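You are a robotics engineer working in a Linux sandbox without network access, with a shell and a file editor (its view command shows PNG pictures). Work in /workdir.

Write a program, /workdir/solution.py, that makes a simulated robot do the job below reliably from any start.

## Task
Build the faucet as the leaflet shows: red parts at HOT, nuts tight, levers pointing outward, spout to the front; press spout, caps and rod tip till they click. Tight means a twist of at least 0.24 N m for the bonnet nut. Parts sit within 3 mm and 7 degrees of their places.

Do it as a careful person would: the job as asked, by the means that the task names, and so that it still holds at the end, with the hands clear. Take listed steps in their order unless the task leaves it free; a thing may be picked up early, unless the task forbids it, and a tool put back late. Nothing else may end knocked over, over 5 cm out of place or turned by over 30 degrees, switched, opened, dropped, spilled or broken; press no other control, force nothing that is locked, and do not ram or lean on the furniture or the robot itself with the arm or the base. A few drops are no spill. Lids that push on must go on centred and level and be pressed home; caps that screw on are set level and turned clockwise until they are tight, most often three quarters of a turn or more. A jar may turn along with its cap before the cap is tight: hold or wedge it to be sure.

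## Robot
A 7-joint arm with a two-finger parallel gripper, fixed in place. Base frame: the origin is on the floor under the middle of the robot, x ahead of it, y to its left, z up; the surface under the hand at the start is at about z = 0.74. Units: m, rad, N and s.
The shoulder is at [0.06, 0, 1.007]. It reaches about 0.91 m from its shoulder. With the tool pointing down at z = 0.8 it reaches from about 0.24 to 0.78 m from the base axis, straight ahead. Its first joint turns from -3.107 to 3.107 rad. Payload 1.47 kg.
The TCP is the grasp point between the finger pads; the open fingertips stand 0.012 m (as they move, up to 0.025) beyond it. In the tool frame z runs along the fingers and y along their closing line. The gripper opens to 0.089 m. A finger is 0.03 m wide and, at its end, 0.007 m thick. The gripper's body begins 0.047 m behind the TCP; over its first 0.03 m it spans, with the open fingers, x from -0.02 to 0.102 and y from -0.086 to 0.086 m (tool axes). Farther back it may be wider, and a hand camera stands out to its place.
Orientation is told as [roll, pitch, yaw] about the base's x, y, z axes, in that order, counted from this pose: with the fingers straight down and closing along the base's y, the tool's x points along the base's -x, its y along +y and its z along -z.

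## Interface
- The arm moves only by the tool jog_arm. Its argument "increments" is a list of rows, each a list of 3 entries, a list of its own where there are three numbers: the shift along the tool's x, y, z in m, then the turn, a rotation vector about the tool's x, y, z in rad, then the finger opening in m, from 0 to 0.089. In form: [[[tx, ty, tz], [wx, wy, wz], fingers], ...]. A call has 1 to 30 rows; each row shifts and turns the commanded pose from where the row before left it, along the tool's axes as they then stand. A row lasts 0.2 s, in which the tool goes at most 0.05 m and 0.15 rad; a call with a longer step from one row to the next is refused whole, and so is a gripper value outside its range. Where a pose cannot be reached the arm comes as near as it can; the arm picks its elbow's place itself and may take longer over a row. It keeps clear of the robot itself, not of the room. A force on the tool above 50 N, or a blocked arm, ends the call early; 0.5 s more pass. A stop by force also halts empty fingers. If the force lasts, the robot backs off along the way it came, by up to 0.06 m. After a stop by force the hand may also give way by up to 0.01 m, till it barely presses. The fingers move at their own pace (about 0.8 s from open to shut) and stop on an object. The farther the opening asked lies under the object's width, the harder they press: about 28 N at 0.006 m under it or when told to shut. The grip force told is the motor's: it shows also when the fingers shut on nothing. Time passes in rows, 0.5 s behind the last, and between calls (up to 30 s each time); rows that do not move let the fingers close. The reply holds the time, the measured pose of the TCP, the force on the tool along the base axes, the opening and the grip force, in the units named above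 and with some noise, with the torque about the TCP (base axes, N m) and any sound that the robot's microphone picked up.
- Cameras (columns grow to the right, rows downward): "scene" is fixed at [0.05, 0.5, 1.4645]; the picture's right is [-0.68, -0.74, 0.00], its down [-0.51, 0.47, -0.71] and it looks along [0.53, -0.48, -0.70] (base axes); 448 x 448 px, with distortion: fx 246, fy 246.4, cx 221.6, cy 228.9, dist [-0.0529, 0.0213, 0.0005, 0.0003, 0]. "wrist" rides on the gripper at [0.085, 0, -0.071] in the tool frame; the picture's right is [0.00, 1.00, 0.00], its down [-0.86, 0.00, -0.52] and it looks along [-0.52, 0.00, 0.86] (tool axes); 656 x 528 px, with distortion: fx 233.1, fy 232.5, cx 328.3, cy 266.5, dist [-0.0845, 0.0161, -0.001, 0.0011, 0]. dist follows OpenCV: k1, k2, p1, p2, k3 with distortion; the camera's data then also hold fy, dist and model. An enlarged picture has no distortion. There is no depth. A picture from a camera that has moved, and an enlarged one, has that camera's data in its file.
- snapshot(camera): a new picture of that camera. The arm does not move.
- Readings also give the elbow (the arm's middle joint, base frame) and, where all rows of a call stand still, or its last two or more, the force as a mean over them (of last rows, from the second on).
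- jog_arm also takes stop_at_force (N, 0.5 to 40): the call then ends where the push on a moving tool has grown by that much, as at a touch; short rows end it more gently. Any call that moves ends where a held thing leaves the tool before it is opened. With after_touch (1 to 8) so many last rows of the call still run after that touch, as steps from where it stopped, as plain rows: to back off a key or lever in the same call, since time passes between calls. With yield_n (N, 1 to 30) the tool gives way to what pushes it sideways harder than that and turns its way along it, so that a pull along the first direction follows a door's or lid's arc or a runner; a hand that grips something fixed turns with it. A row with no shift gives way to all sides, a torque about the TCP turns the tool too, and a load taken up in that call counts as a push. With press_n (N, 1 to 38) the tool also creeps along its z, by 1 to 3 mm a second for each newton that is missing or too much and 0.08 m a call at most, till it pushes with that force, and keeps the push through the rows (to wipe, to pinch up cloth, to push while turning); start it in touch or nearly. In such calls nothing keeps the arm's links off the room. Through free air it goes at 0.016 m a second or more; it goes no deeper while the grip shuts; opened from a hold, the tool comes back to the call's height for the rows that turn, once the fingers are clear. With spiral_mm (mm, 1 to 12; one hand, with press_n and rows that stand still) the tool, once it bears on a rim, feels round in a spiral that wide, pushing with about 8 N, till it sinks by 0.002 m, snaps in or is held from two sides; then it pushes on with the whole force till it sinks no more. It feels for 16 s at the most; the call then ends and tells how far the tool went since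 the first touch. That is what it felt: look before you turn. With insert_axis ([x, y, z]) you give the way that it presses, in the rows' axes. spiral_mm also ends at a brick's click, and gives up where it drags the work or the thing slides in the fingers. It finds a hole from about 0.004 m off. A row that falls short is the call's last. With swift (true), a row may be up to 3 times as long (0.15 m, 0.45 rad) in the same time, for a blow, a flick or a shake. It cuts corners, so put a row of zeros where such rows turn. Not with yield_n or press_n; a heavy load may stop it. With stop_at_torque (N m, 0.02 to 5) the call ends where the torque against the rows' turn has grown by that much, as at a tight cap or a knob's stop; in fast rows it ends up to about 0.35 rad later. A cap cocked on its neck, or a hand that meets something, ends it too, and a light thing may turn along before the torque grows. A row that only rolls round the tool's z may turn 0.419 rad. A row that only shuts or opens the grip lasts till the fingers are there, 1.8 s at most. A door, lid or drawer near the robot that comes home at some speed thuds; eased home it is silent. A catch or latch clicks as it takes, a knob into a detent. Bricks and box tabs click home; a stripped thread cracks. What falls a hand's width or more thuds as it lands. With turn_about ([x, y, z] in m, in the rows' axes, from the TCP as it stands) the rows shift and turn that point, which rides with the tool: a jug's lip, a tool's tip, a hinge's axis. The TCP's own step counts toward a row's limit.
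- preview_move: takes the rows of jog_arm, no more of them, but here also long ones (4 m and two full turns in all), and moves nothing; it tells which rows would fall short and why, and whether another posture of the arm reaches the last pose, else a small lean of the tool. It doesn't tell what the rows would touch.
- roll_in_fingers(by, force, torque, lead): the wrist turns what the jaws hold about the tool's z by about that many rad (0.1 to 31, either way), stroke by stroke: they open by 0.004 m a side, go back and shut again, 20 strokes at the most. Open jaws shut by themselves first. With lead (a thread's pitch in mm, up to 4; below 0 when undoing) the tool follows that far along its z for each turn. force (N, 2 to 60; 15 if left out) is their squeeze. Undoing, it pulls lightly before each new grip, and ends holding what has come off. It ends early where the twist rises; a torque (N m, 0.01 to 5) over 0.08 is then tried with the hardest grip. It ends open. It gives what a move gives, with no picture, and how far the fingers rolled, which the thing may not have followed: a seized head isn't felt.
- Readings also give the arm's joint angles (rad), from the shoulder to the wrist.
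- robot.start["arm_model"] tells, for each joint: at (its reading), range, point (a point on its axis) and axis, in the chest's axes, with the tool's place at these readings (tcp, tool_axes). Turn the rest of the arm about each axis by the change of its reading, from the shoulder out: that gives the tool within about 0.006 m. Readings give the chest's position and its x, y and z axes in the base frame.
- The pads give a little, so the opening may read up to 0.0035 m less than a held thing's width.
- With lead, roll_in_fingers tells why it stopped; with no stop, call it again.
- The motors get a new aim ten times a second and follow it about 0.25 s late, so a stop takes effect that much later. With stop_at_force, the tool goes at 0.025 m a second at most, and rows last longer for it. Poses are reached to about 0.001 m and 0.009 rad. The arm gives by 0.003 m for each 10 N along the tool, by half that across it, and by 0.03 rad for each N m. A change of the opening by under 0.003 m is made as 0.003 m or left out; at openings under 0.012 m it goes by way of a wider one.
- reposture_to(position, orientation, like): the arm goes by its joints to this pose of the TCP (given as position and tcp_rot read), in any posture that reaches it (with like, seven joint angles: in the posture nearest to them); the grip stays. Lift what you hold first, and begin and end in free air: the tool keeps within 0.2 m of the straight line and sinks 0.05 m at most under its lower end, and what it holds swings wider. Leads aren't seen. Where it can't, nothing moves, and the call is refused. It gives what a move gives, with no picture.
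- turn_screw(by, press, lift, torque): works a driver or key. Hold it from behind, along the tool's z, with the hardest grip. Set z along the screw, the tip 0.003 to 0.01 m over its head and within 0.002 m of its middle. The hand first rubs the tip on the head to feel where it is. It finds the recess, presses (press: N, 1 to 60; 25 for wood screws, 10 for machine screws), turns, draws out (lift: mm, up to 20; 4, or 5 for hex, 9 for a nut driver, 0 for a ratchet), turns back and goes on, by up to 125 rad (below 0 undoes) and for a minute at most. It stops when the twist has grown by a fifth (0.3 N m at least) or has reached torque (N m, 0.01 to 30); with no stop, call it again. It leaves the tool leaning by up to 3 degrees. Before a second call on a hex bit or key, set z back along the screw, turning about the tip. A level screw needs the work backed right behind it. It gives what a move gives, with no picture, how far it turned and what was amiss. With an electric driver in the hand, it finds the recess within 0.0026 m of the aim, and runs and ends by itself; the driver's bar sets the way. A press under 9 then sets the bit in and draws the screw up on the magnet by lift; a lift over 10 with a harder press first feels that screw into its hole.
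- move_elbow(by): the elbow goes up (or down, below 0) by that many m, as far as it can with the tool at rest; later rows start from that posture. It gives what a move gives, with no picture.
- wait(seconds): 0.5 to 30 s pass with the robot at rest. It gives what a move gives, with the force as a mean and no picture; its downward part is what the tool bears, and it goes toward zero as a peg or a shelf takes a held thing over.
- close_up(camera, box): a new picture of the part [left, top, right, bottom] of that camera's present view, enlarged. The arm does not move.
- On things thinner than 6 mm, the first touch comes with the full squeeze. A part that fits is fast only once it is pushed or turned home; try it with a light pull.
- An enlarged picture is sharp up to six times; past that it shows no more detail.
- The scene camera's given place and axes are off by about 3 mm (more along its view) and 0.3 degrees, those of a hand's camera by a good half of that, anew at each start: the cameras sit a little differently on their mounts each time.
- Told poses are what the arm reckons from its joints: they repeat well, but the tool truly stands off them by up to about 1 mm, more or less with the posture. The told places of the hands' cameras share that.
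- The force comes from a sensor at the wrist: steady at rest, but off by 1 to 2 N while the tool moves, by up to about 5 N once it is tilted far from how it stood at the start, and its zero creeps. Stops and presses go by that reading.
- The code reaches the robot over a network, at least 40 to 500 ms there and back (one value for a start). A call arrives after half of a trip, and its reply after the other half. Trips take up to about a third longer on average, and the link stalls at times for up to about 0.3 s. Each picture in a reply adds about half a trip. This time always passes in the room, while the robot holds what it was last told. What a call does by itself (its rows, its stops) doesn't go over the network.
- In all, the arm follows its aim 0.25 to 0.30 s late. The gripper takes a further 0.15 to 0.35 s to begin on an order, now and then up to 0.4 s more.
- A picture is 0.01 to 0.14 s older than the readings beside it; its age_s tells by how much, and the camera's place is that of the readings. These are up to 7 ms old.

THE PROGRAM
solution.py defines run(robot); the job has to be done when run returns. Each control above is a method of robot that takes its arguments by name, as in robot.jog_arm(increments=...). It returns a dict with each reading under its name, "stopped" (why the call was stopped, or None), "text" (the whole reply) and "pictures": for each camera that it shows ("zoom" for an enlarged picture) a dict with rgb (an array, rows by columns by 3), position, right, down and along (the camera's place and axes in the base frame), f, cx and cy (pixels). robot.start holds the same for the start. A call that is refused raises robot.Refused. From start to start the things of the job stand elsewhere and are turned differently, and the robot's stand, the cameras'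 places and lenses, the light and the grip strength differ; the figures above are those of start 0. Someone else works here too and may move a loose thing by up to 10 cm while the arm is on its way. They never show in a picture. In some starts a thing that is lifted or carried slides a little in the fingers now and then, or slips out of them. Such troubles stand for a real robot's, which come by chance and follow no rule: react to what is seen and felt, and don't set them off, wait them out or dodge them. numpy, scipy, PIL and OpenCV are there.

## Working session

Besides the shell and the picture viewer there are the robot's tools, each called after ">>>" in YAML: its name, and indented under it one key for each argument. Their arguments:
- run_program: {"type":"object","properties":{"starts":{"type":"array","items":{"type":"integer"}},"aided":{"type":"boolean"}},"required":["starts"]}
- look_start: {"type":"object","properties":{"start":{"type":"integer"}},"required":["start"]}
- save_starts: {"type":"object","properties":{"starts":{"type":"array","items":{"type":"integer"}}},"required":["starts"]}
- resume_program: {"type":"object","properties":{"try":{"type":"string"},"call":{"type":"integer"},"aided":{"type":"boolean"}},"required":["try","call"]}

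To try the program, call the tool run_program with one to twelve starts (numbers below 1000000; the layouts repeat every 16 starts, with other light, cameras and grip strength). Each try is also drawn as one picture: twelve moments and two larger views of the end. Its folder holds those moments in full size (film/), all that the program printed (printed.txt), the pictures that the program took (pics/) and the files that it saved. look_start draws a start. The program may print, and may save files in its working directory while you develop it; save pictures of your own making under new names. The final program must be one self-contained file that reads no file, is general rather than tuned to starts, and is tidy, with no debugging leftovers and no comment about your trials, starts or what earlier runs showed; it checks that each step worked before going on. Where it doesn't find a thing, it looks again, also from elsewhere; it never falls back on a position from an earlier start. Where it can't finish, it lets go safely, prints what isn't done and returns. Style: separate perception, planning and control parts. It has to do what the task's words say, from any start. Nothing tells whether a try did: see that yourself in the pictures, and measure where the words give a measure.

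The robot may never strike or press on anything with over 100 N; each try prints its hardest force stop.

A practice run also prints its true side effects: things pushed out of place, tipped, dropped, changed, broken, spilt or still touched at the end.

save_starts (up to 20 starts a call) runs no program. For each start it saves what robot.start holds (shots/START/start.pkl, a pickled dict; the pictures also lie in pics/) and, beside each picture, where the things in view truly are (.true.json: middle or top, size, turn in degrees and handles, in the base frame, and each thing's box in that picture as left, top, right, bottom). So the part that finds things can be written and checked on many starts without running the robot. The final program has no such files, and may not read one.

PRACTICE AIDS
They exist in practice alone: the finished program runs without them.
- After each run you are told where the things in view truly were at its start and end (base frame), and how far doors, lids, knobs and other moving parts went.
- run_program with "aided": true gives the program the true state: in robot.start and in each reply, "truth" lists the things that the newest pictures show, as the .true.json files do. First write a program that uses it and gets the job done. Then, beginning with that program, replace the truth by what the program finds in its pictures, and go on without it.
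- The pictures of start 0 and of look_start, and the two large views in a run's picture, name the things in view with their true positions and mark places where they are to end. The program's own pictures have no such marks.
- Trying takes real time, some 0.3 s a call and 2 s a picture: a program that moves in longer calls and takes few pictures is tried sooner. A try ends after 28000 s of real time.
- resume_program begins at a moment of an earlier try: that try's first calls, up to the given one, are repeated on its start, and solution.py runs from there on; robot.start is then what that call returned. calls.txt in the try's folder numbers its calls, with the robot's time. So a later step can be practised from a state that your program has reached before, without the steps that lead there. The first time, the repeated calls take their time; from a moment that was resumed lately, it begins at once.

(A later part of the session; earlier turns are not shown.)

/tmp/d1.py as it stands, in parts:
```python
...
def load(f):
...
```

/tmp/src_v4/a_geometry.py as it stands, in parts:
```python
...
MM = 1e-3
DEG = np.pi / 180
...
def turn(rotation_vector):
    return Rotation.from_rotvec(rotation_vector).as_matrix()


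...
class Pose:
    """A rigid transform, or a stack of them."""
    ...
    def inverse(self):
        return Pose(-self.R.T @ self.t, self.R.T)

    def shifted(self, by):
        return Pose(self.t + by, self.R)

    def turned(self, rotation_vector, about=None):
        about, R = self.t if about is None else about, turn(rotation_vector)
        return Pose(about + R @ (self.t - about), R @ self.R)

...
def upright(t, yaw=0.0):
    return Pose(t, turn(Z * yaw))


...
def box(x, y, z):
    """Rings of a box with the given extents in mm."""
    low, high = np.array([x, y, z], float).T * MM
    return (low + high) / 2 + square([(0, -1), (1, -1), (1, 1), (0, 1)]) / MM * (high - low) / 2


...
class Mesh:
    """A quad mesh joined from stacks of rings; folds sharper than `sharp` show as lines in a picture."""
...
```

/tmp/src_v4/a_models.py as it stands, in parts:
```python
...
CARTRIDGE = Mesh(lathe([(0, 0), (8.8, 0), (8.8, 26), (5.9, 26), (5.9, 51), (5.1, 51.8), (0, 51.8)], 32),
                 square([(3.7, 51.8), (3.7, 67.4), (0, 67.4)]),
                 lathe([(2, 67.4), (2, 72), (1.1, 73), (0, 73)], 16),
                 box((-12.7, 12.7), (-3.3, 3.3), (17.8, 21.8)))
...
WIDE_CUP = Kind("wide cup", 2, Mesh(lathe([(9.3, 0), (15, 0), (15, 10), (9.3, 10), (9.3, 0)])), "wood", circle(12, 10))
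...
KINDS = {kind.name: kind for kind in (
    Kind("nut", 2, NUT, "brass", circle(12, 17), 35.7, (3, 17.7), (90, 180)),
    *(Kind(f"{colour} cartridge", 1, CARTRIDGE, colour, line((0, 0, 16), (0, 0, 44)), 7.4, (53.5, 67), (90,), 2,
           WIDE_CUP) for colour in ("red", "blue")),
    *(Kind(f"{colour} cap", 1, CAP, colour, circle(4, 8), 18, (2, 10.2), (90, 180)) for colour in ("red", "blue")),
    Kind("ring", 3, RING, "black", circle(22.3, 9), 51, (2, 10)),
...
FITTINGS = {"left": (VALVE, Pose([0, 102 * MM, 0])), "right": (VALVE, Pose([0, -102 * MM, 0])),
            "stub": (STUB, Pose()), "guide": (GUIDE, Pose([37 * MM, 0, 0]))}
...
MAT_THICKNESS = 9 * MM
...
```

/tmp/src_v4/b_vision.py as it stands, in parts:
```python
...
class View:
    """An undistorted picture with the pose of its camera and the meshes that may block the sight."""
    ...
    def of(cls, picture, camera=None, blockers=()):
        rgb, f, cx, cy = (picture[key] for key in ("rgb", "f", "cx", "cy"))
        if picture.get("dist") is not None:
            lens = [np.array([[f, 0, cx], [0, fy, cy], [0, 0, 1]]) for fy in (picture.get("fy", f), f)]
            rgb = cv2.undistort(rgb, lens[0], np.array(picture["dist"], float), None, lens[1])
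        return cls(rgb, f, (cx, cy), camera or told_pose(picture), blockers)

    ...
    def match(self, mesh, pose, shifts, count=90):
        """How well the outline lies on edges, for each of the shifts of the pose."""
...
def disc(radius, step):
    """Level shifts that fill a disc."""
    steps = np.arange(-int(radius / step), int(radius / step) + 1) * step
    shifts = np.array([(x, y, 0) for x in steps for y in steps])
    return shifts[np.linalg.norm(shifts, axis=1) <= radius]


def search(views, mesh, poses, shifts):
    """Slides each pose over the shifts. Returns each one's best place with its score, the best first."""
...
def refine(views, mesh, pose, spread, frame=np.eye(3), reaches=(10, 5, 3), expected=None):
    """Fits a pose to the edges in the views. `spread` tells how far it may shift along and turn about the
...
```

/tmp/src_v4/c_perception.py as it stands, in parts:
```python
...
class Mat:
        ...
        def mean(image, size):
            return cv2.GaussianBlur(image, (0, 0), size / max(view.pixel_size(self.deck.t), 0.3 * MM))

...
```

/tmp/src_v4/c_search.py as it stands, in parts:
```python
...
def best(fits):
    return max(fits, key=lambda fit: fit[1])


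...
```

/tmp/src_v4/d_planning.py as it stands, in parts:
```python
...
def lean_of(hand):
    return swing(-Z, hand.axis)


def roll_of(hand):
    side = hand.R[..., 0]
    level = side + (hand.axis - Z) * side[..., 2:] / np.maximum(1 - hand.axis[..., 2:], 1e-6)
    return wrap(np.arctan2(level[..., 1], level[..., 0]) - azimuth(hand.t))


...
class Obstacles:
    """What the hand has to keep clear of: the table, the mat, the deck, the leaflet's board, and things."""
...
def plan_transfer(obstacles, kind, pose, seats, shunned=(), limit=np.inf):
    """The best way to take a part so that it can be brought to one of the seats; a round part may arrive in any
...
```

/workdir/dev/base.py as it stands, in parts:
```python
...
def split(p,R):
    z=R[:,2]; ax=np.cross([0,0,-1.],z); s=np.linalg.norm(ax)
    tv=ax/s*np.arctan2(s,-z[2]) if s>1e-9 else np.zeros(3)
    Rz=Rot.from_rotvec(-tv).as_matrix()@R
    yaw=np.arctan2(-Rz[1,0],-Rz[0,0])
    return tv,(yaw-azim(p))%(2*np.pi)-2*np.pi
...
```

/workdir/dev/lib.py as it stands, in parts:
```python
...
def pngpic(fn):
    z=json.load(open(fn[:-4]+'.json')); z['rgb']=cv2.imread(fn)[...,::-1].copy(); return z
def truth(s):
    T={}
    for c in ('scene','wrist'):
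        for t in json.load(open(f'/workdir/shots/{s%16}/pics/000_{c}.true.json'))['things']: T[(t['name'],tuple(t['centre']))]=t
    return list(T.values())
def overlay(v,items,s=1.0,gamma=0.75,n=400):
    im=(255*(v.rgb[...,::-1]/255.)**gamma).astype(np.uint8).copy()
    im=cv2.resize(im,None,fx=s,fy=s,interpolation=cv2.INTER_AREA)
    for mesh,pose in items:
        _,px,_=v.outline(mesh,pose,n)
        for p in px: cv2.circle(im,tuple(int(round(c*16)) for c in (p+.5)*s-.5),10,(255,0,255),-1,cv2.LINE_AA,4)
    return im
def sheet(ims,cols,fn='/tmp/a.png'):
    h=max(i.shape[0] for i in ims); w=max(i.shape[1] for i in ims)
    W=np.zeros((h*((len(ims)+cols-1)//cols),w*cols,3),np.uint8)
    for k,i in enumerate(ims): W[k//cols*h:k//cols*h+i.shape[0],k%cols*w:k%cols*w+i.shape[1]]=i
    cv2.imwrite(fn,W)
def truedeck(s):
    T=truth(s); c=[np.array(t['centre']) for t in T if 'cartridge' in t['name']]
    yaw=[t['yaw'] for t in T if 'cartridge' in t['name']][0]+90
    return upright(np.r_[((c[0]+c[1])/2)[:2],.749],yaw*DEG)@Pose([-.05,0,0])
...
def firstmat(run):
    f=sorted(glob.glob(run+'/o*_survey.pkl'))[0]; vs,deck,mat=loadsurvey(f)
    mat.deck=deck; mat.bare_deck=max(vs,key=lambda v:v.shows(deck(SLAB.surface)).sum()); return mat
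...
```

View /tmp/a.png

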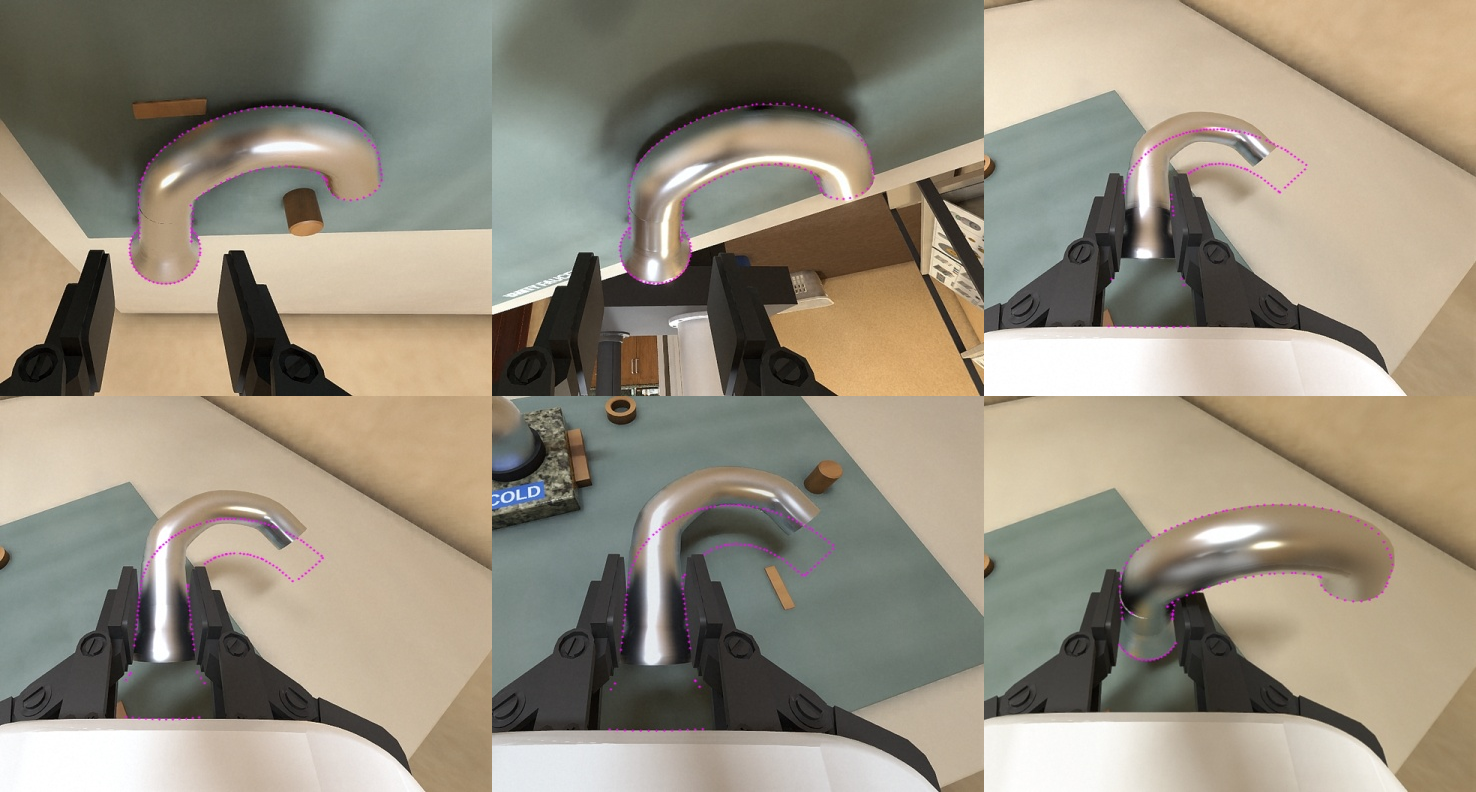

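```bash
cd /workdir && ls runs/031_start20/film runs/031_start20/pics | tail -42 | tr '\n' ' '; sed -n '615,645p' runs/031_start20/calls.txt | tr '\n' ';'; ls runs/031_start20 | grep -v '^o0'; python3 - <<'E'
import cv2,glob,numpy as np
fs=sorted(glob.glob('/workdir/runs/031_start20/o*_take_spout.jpg'))[:1]+sorted(glob.glob('/workdir/runs/031_start20/o*_on_post.jpg'))[-1:]
ims=[cv2.imread(f) for f in fs]
cv2.imwrite('/tmp/a.png',np.hstack(ims))
E
```

```text
700_zoom.json 700_zoom.png 702_zoom.json 702_zoom.png 704_zoom.json 704_zoom.png 706_zoom.json 706_zoom.png 708_zoom.json 708_zoom.png 710_zoom.json 710_zoom.png 713_zoom.json 713_zoom.png 715_zoom.json 715_zoom.png 717_zoom.json 717_zoom.png 719_zoom.json 719_zoom.png 721_zoom.json 721_zoom.png 723_zoom.json 723_zoom.png 725_zoom.json 725_zoom.png 733_zoom.json 733_zoom.png 734_zoom.json 734_zoom.png 742_zoom.json 742_zoom.png 747_zoom.json 747_zoom.png 749_zoom.json 749_zoom.png 755_zoom.json 755_zoom.png 756_zoom.json 756_zoom.png 776_zoom.json 776_zoom.png 615 1373.0 s close_up;616 1381.6 s jog_arm;617 1381.8 s close_up;618 1383.0 s jog_arm;619 1388.7 s jog_arm;620 1390.4 s jog_arm;621 1391.9 s jog_arm;622 1397.1 s jog_arm;623 1398.7 s jog_arm;624 1400.0 s jog_arm;625 1401.0 s reposture_to;626 1404.0 s jog_arm;627 1405.2 s jog_arm;628 1409.8 s jog_arm;629 1410.7 s jog_arm;630 1413.2 s jog_arm;631 1414.7 s jog_arm;632 1415.8 s reposture_to;633 1418.9 s jog_arm;634 1419.8 s jog_arm;635 1423.0 s jog_arm;636 1425.7 s jog_arm;637 1427.0 s jog_arm;638 1427.9 s reposture_to;639 1431.2 s jog_arm;640 1432.5 s jog_arm;641 1434.2 s jog_arm;642 1438.5 s jog_arm;643 1438.6 s close_up;644 1442.4 s jog_arm;645 1442.6 s close_up;calls.txt
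film
film.png
log.txt
o100_take_tip.jpg
o101_in_hand_tip.jpg
o102_insert_rod.jpg
o103_check_tip.jpg
o104_locate.pkl
o104_locate_spout.jpg
o105_take_spout.jpg
o106_on_post.jpg
o107_survey.pkl
o108_locate.pkl
o108_locate_spout.jpg
o109_locate.pkl
o109_locate_spout.jpg
o110_locate_mesh.jpg
o111_take_spout.jpg
o112_in_hand_spout.jpg
o113_insert_mesh.jpg
o114_locate.pkl
o114_locate_spout.jpg
o115_take_spout.jpg
o116_in_hand_spout.jpg
o117_insert_stub.jpg
o118_check_spout.jpg
pics
printed.txt
solution.py
```

View /workdir/runs/031_start20/film.png

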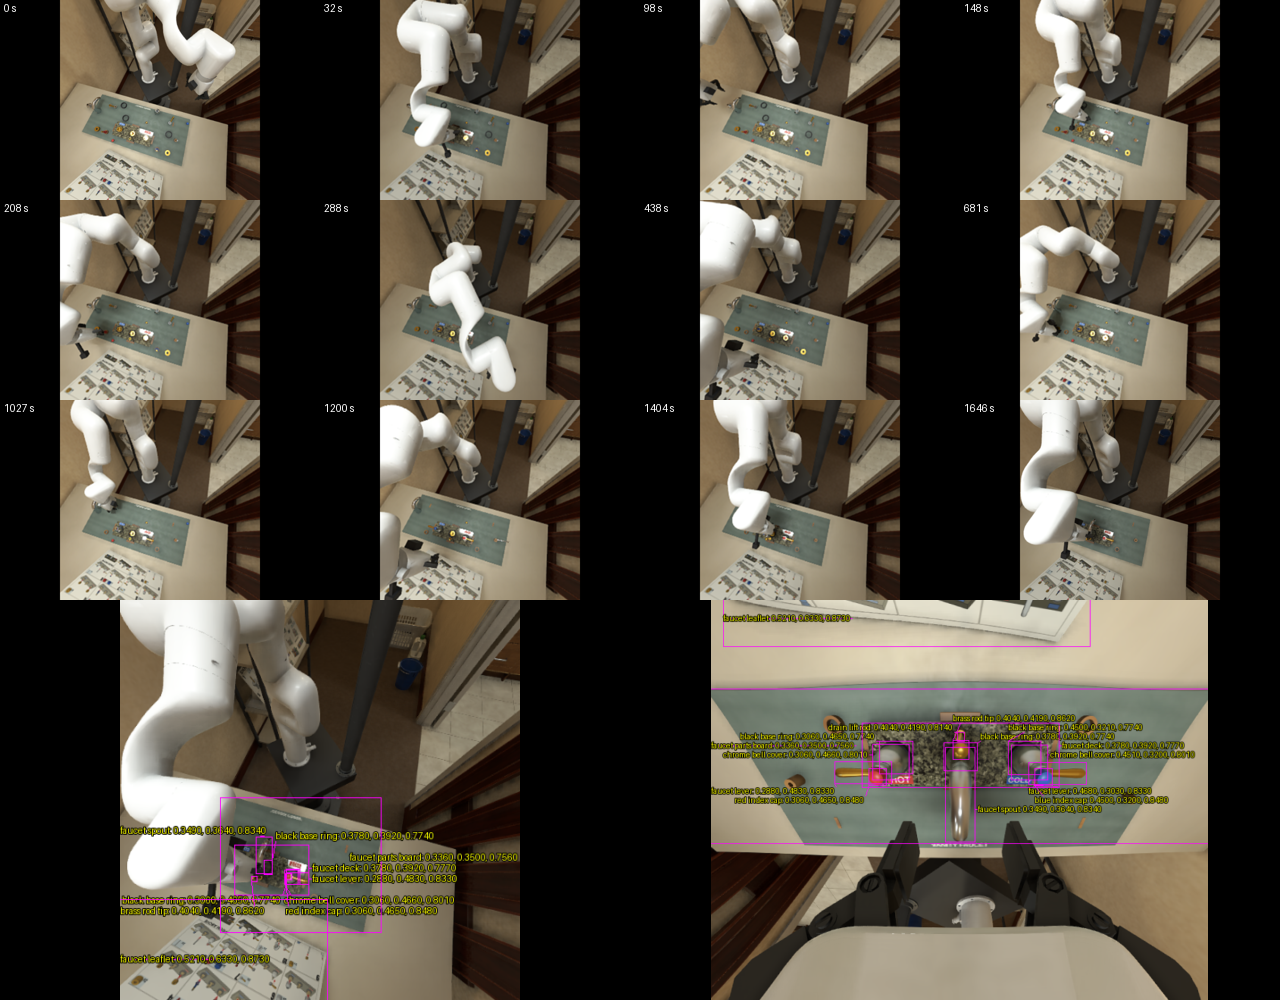

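```bash
cd /workdir && head -12 runs/031_start25/log.txt | cut -c1-900; sed -n '/STEP ring/,/STEP rod/p' runs/030_start9/log.txt | cut -c1-200; python3 - <<'E'
exec(open('/workdir/dev/lib.py').read())
for r in ('031_start25','030_start9'):
    m=firstmat('/workdir/runs/'+r); print(m.deck.inverse()(m.frame.t), m.half, m.deck.t, m.deck.yaw/DEG)
ims=[cv2.imread(f) for f in sorted(glob.glob('/workdir/runs/031_start25/o*_locate_ring.jpg'))[1:3]]
sheet(ims,1)
E
```

```text
[8|16]     touch [ 0.3  0.5 11.8] F [ 0.1 -0.4  0.3]
[39|72] spot [('nut', 1.2, [50, -275]), ('nut', 1.13, [49, 275]), ('red cartridge', 0.72, [50, -200]), ('blue cartridge', 0.74, [50, 200]), ('red cap', 1.13, [-88, -113]), ('blue cap', 1.08, [44, 360]), ('ring', 0.98, [-239, 386]), ('ring', 0.89, [90, -147]), ('ring', 0.88, [-183, 125]), ('lever', 0.82, [-150, -241]), ('lever', 0.79, [-151, 240]), ('tip', 1.1, [-108, 95]), ('rod', 0.81, [-46, 310]), ('spout', 0.67, [-96, -351]), ('bell', 0.71, [-92, 388]), ('bell', 0.55, [38, -396])] missing []
[43|113]   locate spout s=0.66 at [626.3  13.  770.4] moved [-0.2  0.2 -0.2] tilt 96.3 yaw 143 err [ 1.3 -2.9  0.1] tilt 96 yaw 49.0
[47|121]   locate bell s=0.69 at [750.6 143.5 748.7] moved [ 1.3 -3.6 -5.3] tilt 23.7 yaw -1 err [-0.1  1.  -0.7] tilt 24 yaw -148.0
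[49|126] spot [('peg', 0.98, [-80, -340])] missing []
[49|126] STEP ring (left) real 477s
[53|135]   locate ring s=0.81 at [230.5 353.  748.6] moved [-0.2  0.4  0.2] tilt 0.6 yaw 2 err [-0.4  0.1 -0.4] tilt 0 yaw 161.0
[53|135]   plan cost 0.17 grip-lean 0 lean 1 roll 0.13 at [ 0.   0.  24.5] open 65 (1.0s)
[55|140]   take ring s=0.76 d(tool)=[-0.   0.2  0. ] err [-0.3 -0.  -0.4] tilt 0 yaw 161.0
[58|146]     grip 50.8 of 51.0 F [0.  0.1 0.1] 27.7N
[61|151]   in_hand ring s=0.80 d(tool)=[ 0.5 -0.3 -0.5] r=[-0.1  0.5 -0.6] err [-0.2  0.6 -0.7] tilt 1 yaw 144.0
[62|151]   insert valve s=0.68 d(tool)=[ 0.  -0.5 -0. ] 
[56|129] STEP ring (stub) real 332s
[60|137]   locate ring s=0.74 at [616.9 352.4 749.3] moved [-0.7 -0.4  0.4] tilt 0.2 yaw -4 err [-0.1  0.4  0.3] tilt 0 yaw -135.0
[60|137]   plan cost 3.33 grip-lean 24 lean 24 roll 0.59 at [-8.2  0.  27.5] open 65 (5.9s)
[62|147]   take ring s=0.73 d(tool)=[ 0.4 -0.   0.2] err [0.  0.9 0.3] tilt 0 yaw -135.0
[65|153]     grip 50.6 of 51.0 F [ 0.4 -0.3  0. ] 27.5N
[68|157]   in_hand ring s=0.70 d(tool)=[-0.1 -0.2 -0.2] r=[-0.1 -0.1  0.4] err [-0.4  0.4  0.1] tilt 0 yaw -156.0
[69|157]   insert stub s=0.82 d(tool)=[ 0.  -0.1  0. ] 
[79|171]   check ring s=0.73 d(tool)=[ 0.5 -0.2 -0.5] r=[ 0.3 -0.6 -1.1] err [0.2 1.2 0.1] tilt 0 yaw -156.0
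[79|171] STEP rod (guide) real 395s
[-0.0595  0.      0.    ] [0.1655 0.39  ] [0.44871366 0.39318648 0.748851  ] 44.98626927884045
[-0.0585 -0.0005  0.    ] [0.1645 0.3895] [0.44910285 0.39288153 0.74924272] 44.99532527128551
```

View /tmp/a.png

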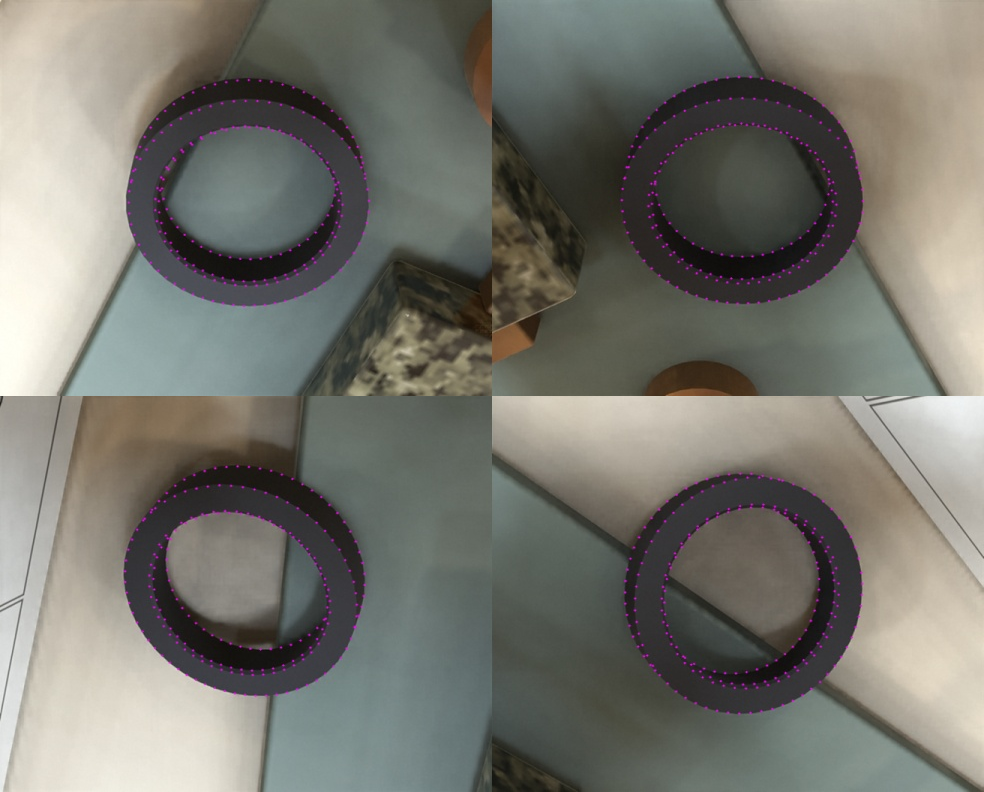

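```bash
cd /workdir && python3 - <<'E'
exec(open('/workdir/dev/lib.py').read())
for s in range(16):
    d=truedeck(s)
    for t in truth(s):
        if 'leaflet' in t['name']:
            print(s,(d.inverse()(t['centre'])/MM).round(),t['size'],t.get('tilt'),round(t['yaw']-d.yaw/DEG+90,1), {k:v for k,v in t.items() if k not in('name','centre','size','tilt','yaw','box')})
E
ls shots/0 shots/0/pics; grep -o "faucet leaflet middle[^;]*" -h runs/*/printed.txt | head -3
```

```text
shots/0:
pics
start.pkl

shots/0/pics:
000_scene.json
000_scene.png
000_scene.true.json
000_wrist.json
000_wrist.png
000_wrist.true.json
```

```bash
cd /workdir && python3 - <<'E'
exec(open('/workdir/dev/lib.py').read())
print([t['name'] for t in truth(0)]); print(truth(0)[0])
seen={}
for f in glob.glob('runs/0[23]*_start*/o*.pkl'):
    s=int(f.split('start')[1].split('/')[0])%16
    if s in seen or 'survey' not in f: continue
    d=pickle.load(open(f,'rb'))
    for t in d.get('truth') or []:
        if 'leaflet' in t['name']: seen[s]=t
for s,t in sorted(seen.items()):
    d=truedeck(s)
    print(s,(d.inverse()(t['centre'])/MM).round(),t['size'],t.get('tilt'),round(t['yaw']-d.yaw/DEG+90,1))
E
```

```text
['red cartridge', 'chrome bell cover', 'faucet lever', 'blue cartridge', 'chrome bell cover', 'faucet lever', 'black base ring', 'black base ring', 'black base ring', 'drain lift rod', 'bonnet nut', 'red index cap', 'bonnet nut', 'blue index cap', 'faucet spout', 'brass rod tip']
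{'name': 'red cartridge', 'centre': [0.595, -0.19, 0.785], 'size': [0.026, 0.018, 0.073], 'yaw': -90.0, 'tilt': 0, 'foot_top_z': [0.749, 0.822], 'box': [186, 259, 209, 283]}
```

View /workdir/shots/9/pics/000_scene.png

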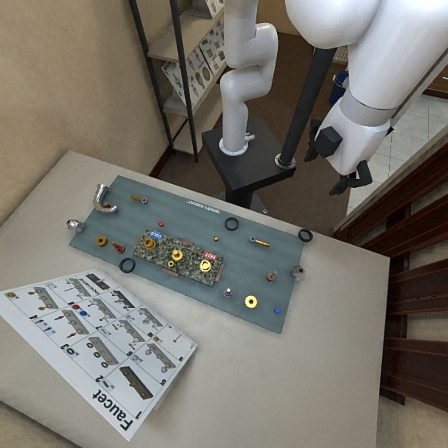

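```bash
cd /workdir && cat > /tmp/r1.py <<'E'
exec(open('/workdir/dev/lib.py').read())
m=firstmat('/workdir/runs/031_start25'); d=m.deck
fx=[(me,d@p) for me,p in FITTINGS.values()]
P=lambda x,y,yaw=0,z=0: d@upright([x*MM,y*MM,z*MM],yaw*DEG)
cart=[(CARTRIDGE,P(50,-200,-90)),(WIDE_CUP.mesh,P(50,-200))]
k=KINDS['ring']; seat=[P(0,0,0,20)]
hb=hand_boxes
def test(tag,things,pose,shift=0):
    o=Obstacles(m,d,things)
    b,e=o.blocks[2]; o.blocks[2]=((b.inverse().shifted(d.R[:,0]*shift)).inverse(),e)
    t0=time.time(); t=plan_transfer(o,k,pose,seat)
    print(tag,t and (round(t.cost,2),round(np.linalg.norm(lean_of(pose@t.grip))/DEG),round(roll_of(pose@t.grip),2),t.opening),round(time.time()-t0,1),flush=True)
pose=P(90,-147)
test('all',fx+cart,pose); test('nocart',fx,pose); test('board+15',fx+cart,pose,.015); test('board+40',fx+cart,pose,.04); test('noboard',fx+cart,pose,.4)
def hand_boxes(o):
    b=hb(o); b[-1,:2]=[-55,55]; return b
test('slim',fx+cart,pose); test('slim+15',fx+cart,pose,.015)
E
python3 /tmp/r1.py
```

```text
all (np.float64(3.45), 24, np.float64(0.57), 0.065) 5.9
nocart (np.float64(2.31), 24, np.float64(0.05), 0.065) 2.6
board+15 (np.float64(1.78), 8, np.float64(0.91), 0.059000000000000004) 3.7
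board+40 (np.float64(0.41), 0, np.float64(0.74), 0.065) 0.3
noboard (np.float64(0.17), 0, np.float64(0.22), 0.065) 0.1
slim (np.float64(3.45), 24, np.float64(0.57), 0.065) 4.1
slim+15 (np.float64(1.78), 8, np.float64(0.91), 0.059000000000000004) 3.2
```

```bash
cd /workdir && python3 - <<'E'
exec(open('/workdir/dev/lib.py').read())
st=pickle.load(open('shots/0/start.pkl','rb'))
for j in st['arm_model']['joints'] if isinstance(st['arm_model'],dict) and 'joints' in st['arm_model'] else [st['arm_model']]: print(j)
E
grep -l leaflet -r runs --include=*.json --include=*.txt | head; grep -l leaflet -r start0 looks shots 2>/dev/null | head; ls; ls runs/031_start25/pics | head -20
```

```text
{'at': [1.5598, -0.71471, -1.02922, 1.9916, -0.59638, 1.56975, -2.47802], 'range': [[-3.05433, 3.05433], [-2.02458, 2.05949], [-3.05433, 3.05433], [-0.05236, 3.15905], [-3.05433, 3.05433], [-1.65806, 3.10669], [-3.05433, 3.05433]], 'point': [[0.06, 0.0, 0.0], [0.06, 0.0, 0.0], [0.0579, -0.192, 0.2213], [0.1031, -0.1721, 0.239], [0.4001, 0.004, 0.3031], [0.4001, 0.004, 0.3031], [0.4601, 0.0508, 0.2062]], 'axis': [[0.0, 0.0, 1.0], [-0.9999, 0.011, 0.0], [-0.0072, -0.6553, 0.7553], [-0.5083, 0.6529, 0.5616], [0.789, 0.6144, -0.0001], [-0.6144, 0.789, -0.0001], [0.0008, 0.0006, -1.0]], 'slides': [False, False, False, False, False, False, False], 'tcp': [0.4602, 0.0509, 0.0564], 'tool_axes': [[-1.0, 0.0019, -0.0008], [0.0019, 1.0, 0.0006], [0.0008, 0.0006, -1.0]]}
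runs/003_start0/printed.txt
dev
pics
runs
shots
solution.py
src
start0
000_scene.json
000_scene.png
000_wrist.json
000_wrist.png
001_wrist.json
001_wrist.png
002_scene.json
002_scene.png
004_wrist.json
004_wrist.png
006_zoom.json
006_zoom.png
014_zoom.json
014_zoom.png
017_zoom.json
017_zoom.png
019_zoom.json
019_zoom.png
022_zoom.json
022_zoom.png
```

```bash
cd /workdir && grep leaflet runs/003_start0/printed.txt | head -2 | grep -o "{[^{]*leaflet[^}]*}" | head -2; python3 - <<'E'
exec(open('/workdir/dev/lib.py').read())
ims=[cv2.imread(f'runs/031_start{s}/pics/004_wrist.png') for s in (25,16,29,30)]
sheet(ims,2)
E
```

```text
{'name': 'faucet leaflet', 'centre': [0.787, 0.075, 0.873], 'size': [0.42, 0.193, 0.265], 'yaw': -90.0, 'tilt': 0, 'foot_top_z': [0.74, 1.005]}[ WARN:0@0.409] global loadsave.cpp:275 findDecoder imread_('runs/031_start16/pics/004_wrist.png'): can't open/read file: check file path/integrity
[ WARN:0@0.409] global loadsave.cpp:275 findDecoder imread_('runs/031_start29/pics/004_wrist.png'): can't open/read file: check file path/integrity
[ WARN:0@0.409] global loadsave.cpp:275 findDecoder imread_('runs/031_start30/pics/004_wrist.png'): can't open/read file: check file path/integrity
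Traceback (most recent call last):
  File "<stdin>", line 3, in <module>
  File "<string>", line 19, in sheet
  File "<string>", line 19, in <genexpr>
AttributeError: 'NoneType' object has no attribute 'shape'
```

View /tmp/a.png

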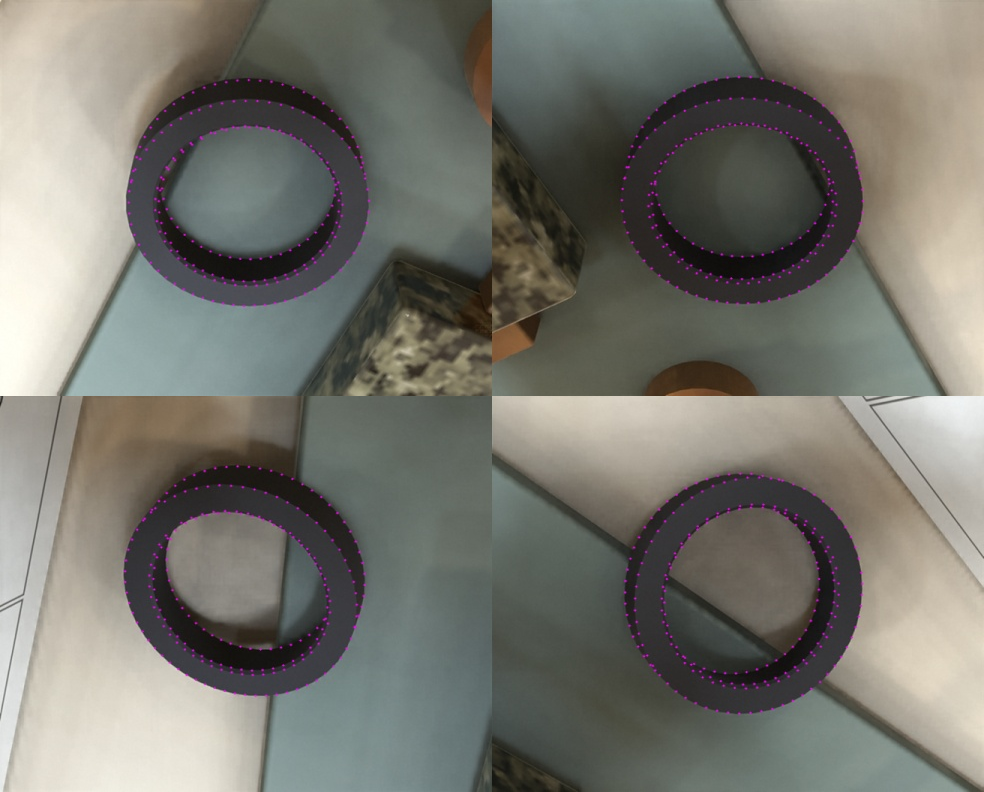

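```bash
cd /workdir && python3 - <<'E'
exec(open('/workdir/dev/lib.py').read())
ims=[cv2.imread(sorted(glob.glob(f'runs/031_start{s}/pics/*_wrist.png'))[-1]) for s in (25,16,29,30)]
sheet(ims,2)
E
```

```text
(no output)
```

View /tmp/a.png

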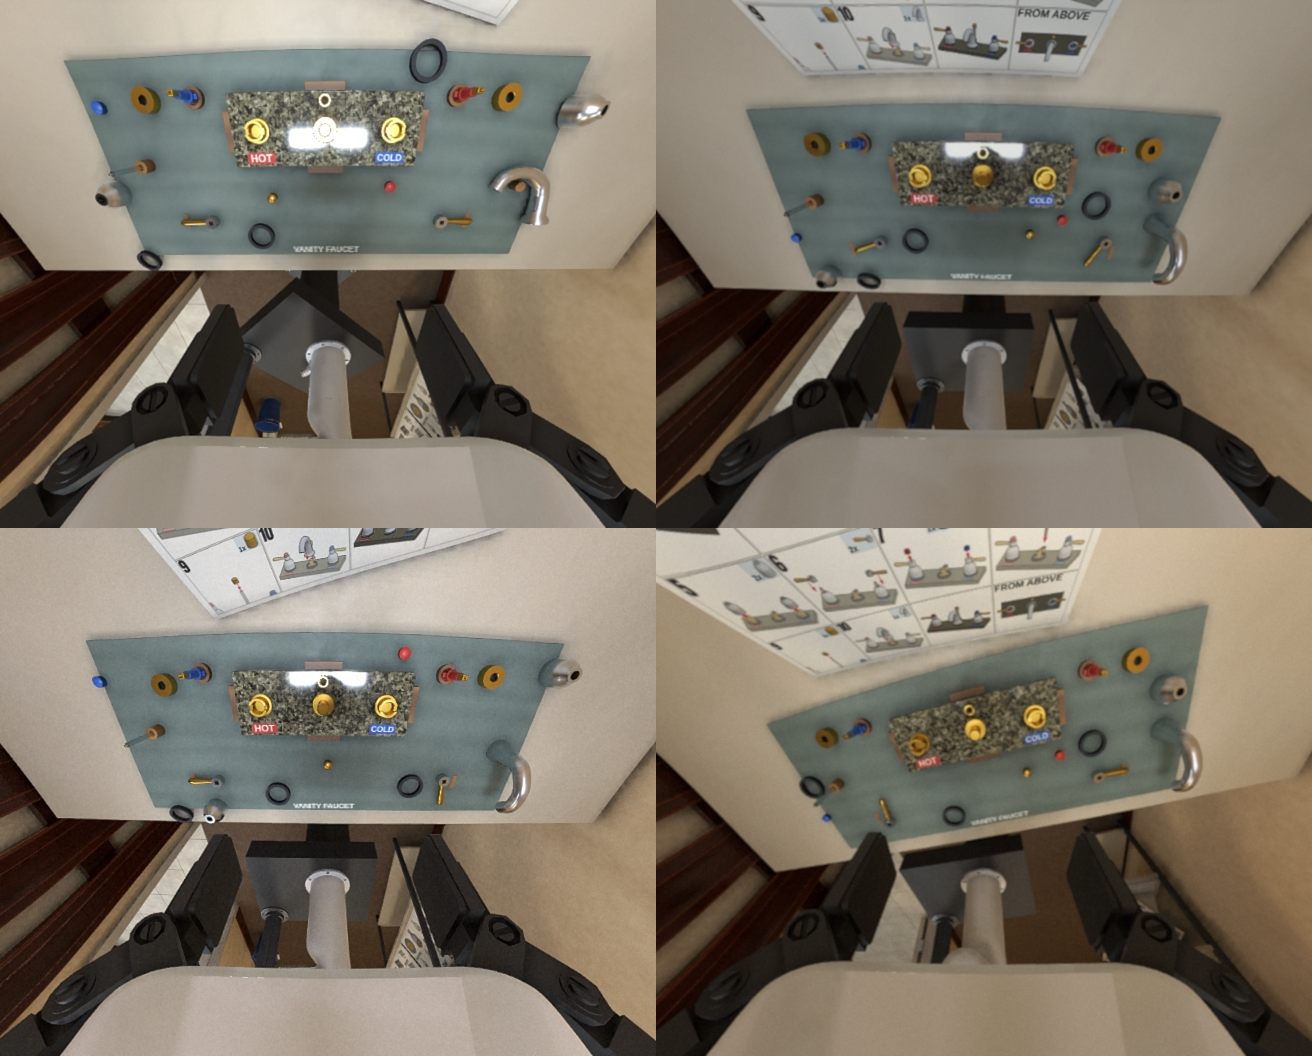

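```bash
cd /workdir && cat > /tmp/b1.py <<'E'
exec(open('/workdir/dev/lib.py').read())
BOARD=Mesh(Pose(R=turn(Y*35*DEG))(box((0,3),(-210,210),(0,321))))
def find_board(view,deck):
    foot=deck@Pose([0.19,0,-MAT_THICKNESS])
    poses=[foot.turned(Z*a) for a in np.arange(-30,31,1.5)*DEG]
    found=search([view],BOARD,poses,disc(0.16,4*MM))
    return found[0][0],best(refine([view],BOARD,p,[0.01,0.01,0,0,0,0.03],reaches=(5,3)) for _,p in found[:3])
T={0:(242,65,0),4:(272,69,-6),11:(267,73,-1),13:(270,-14,15),14:(232,31,-4),6:(255,47,4)}
ims=[]
for s in range(16):
    v=View.of(pngpic(f'shots/{s}/pics/000_scene.png')); d=truedeck(s); t0=time.time()
    m,(p,sc)=find_board(v,d); o=d.inverse()@p
    ends=o(np.array([[0,-.21,0],[0,.21,0]]))[:,0]
    print(s,round(m,2),round(sc,2),(o([.0965,0,0])[:2]/MM).round(),round(o.yaw/DEG,1),T.get(s),'ends',(ends/MM).round(),round(time.time()-t0,1))
    ims.append(overlay(v,[(BOARD,p)],0.85,n=150))
sheet(ims,4)
E
python3 /tmp/b1.py
```

```text
0 0.48 0.76 [221.  77.] -1.7 (242, 65, 0) ends [118. 131.] 1.6
1 0.24 0.73 [257. -75.] -11.5 None ends [120. 204.] 1.6
2 0.42 0.68 [223. -82.] -7.0 None ends [102. 153.] 1.7
3 0.24 0.68 [297.  37.] 9.3 None ends [236. 168.] 1.6
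4 0.24 0.49 [234.  65.] -5.5 (272, 69, -6) ends [118. 158.] 1.5
5 0.37 0.66 [296.  -0.] -0.1 None ends [199. 200.] 1.6
6 0.19 0.55 [202.  32.] 0.5 (255, 47, 4) ends [107. 104.] 1.2
7 0.45 0.72 [212.  61.] -4.2 None ends [101. 131.] 1.2
8 0.23 0.72 [200. -58.] -0.3 None ends [103. 105.] 1.2
9 0.26 0.56 [234. -50.] -12.0 None ends [ 96. 184.] 1.2
10 0.19 0.62 [204. -23.] 0.2 None ends [108. 106.] 1.3
11 0.31 0.57 [238.  80.] -1.6 (267, 73, -1) ends [136. 147.] 1.4
12 0.18 0.73 [260. -16.] 5.8 None ends [186. 143.] 1.3
13 0.46 0.78 [254. -15.] 16.6 (270, -14, 15) ends [222. 101.] 1.4
14 0.5 0.79 [201.  31.] -3.5 (232, 31, -4) ends [ 92. 118.] 1.5
15 0.2 0.69 [257. -12.] -6.7 None ends [137. 186.] 1.4
```

View /tmp/a.png

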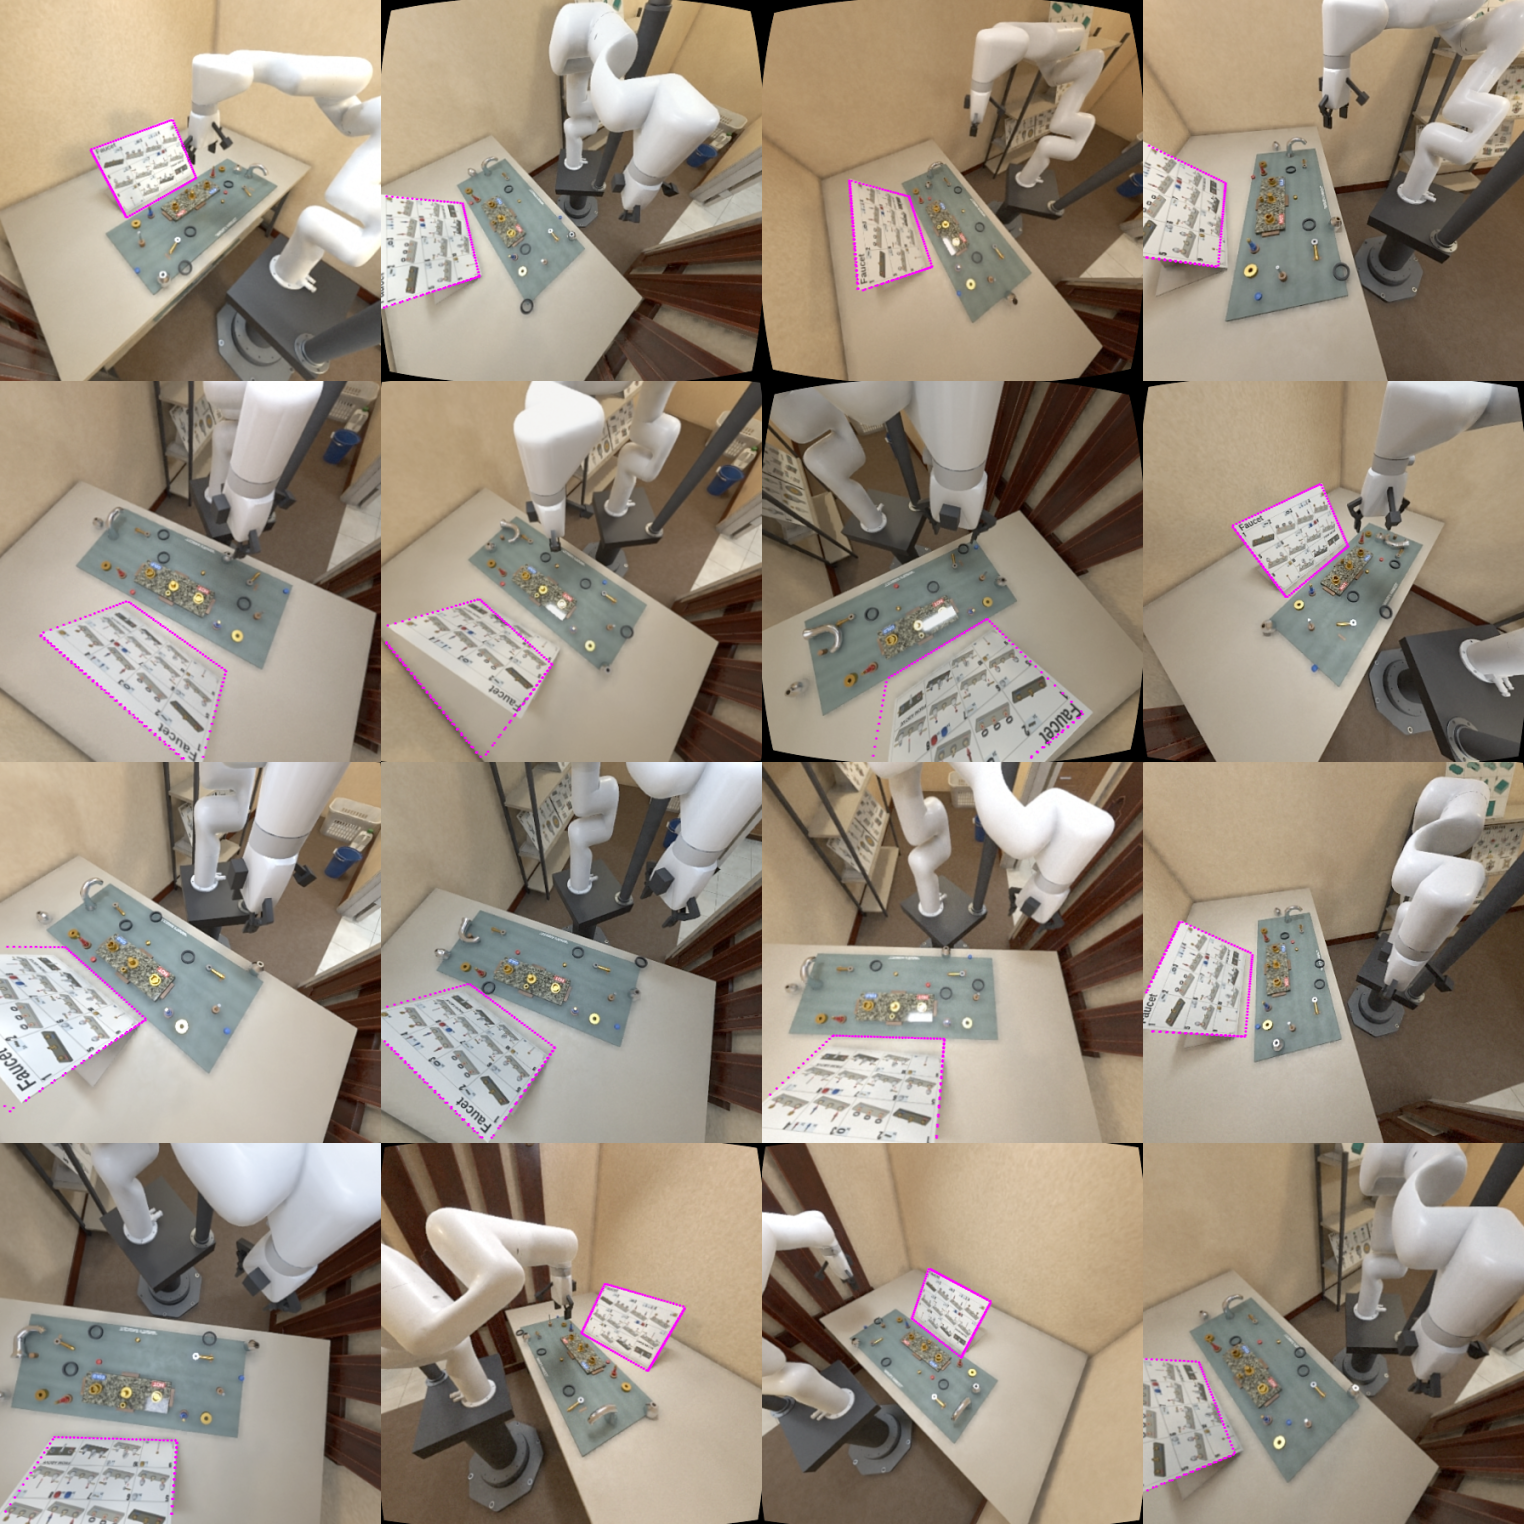

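```bash
cd /workdir && cat > /tmp/b2.py <<'E'
exec(open('/workdir/dev/lib.py').read())
T={0:(242,65,0),4:(272,69,-6),11:(267,73,-1),13:(270,-14,15),14:(232,31,-4),6:(255,47,4)}
V={s:View.of(pngpic(f'shots/{s}/pics/000_scene.png')) for s in T}
def pose(s,x0): x,y,a=T[s]; return truedeck(s)@upright([x*MM,y*MM,-9*MM],a*DEG)@Pose([x0*MM,0,0])
R=[]
for th in range(20,38,1):
  for z0 in (0,3,6,10):
    L=(265-z0)/np.cos(th*DEG)
    B=Mesh(Pose([0,0,z0*MM],turn(Y*th*DEG))(box((0,2),(-210,210),(0,L))))
    for x0 in range(-100,-70,2):
        R.append((np.mean([V[s].match(B,pose(s,x0),disc(.005,.0016),200).max() for s in T]),th,z0,x0,L))
for r in sorted(R,reverse=True)[:8]: print(r)
_,th,z0,x0,L=max(R); B=Mesh(Pose([0,0,z0*MM],turn(Y*th*DEG))(box((0,2),(-210,210),(0,L))))
sheet([overlay(V[s],[(B,pose(s,x0))],1.1,n=100) for s in T],3)
E
python3 /tmp/b2.py
```

```text
(np.float64(0.38885), 29, 6, -90, np.float64(296.1287035791899))
(np.float64(0.38584166666666664), 28, 3, -86, np.float64(296.73335328052826))
(np.float64(0.38563333333333333), 29, 10, -88, np.float64(291.55528730769663))
(np.float64(0.3849833333333333), 30, 10, -94, np.float64(294.44863728670913))
(np.float64(0.38477500000000003), 27, 0, -82, np.float64(297.4164529731056))
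(np.float64(0.3847083333333334), 28, 3, -84, np.float64(296.73335328052826))
(np.float64(0.3847), 28, 6, -84, np.float64(293.33564312846113))
(np.float64(0.3843083333333333), 30, 10, -92, np.float64(294.44863728670913))
```

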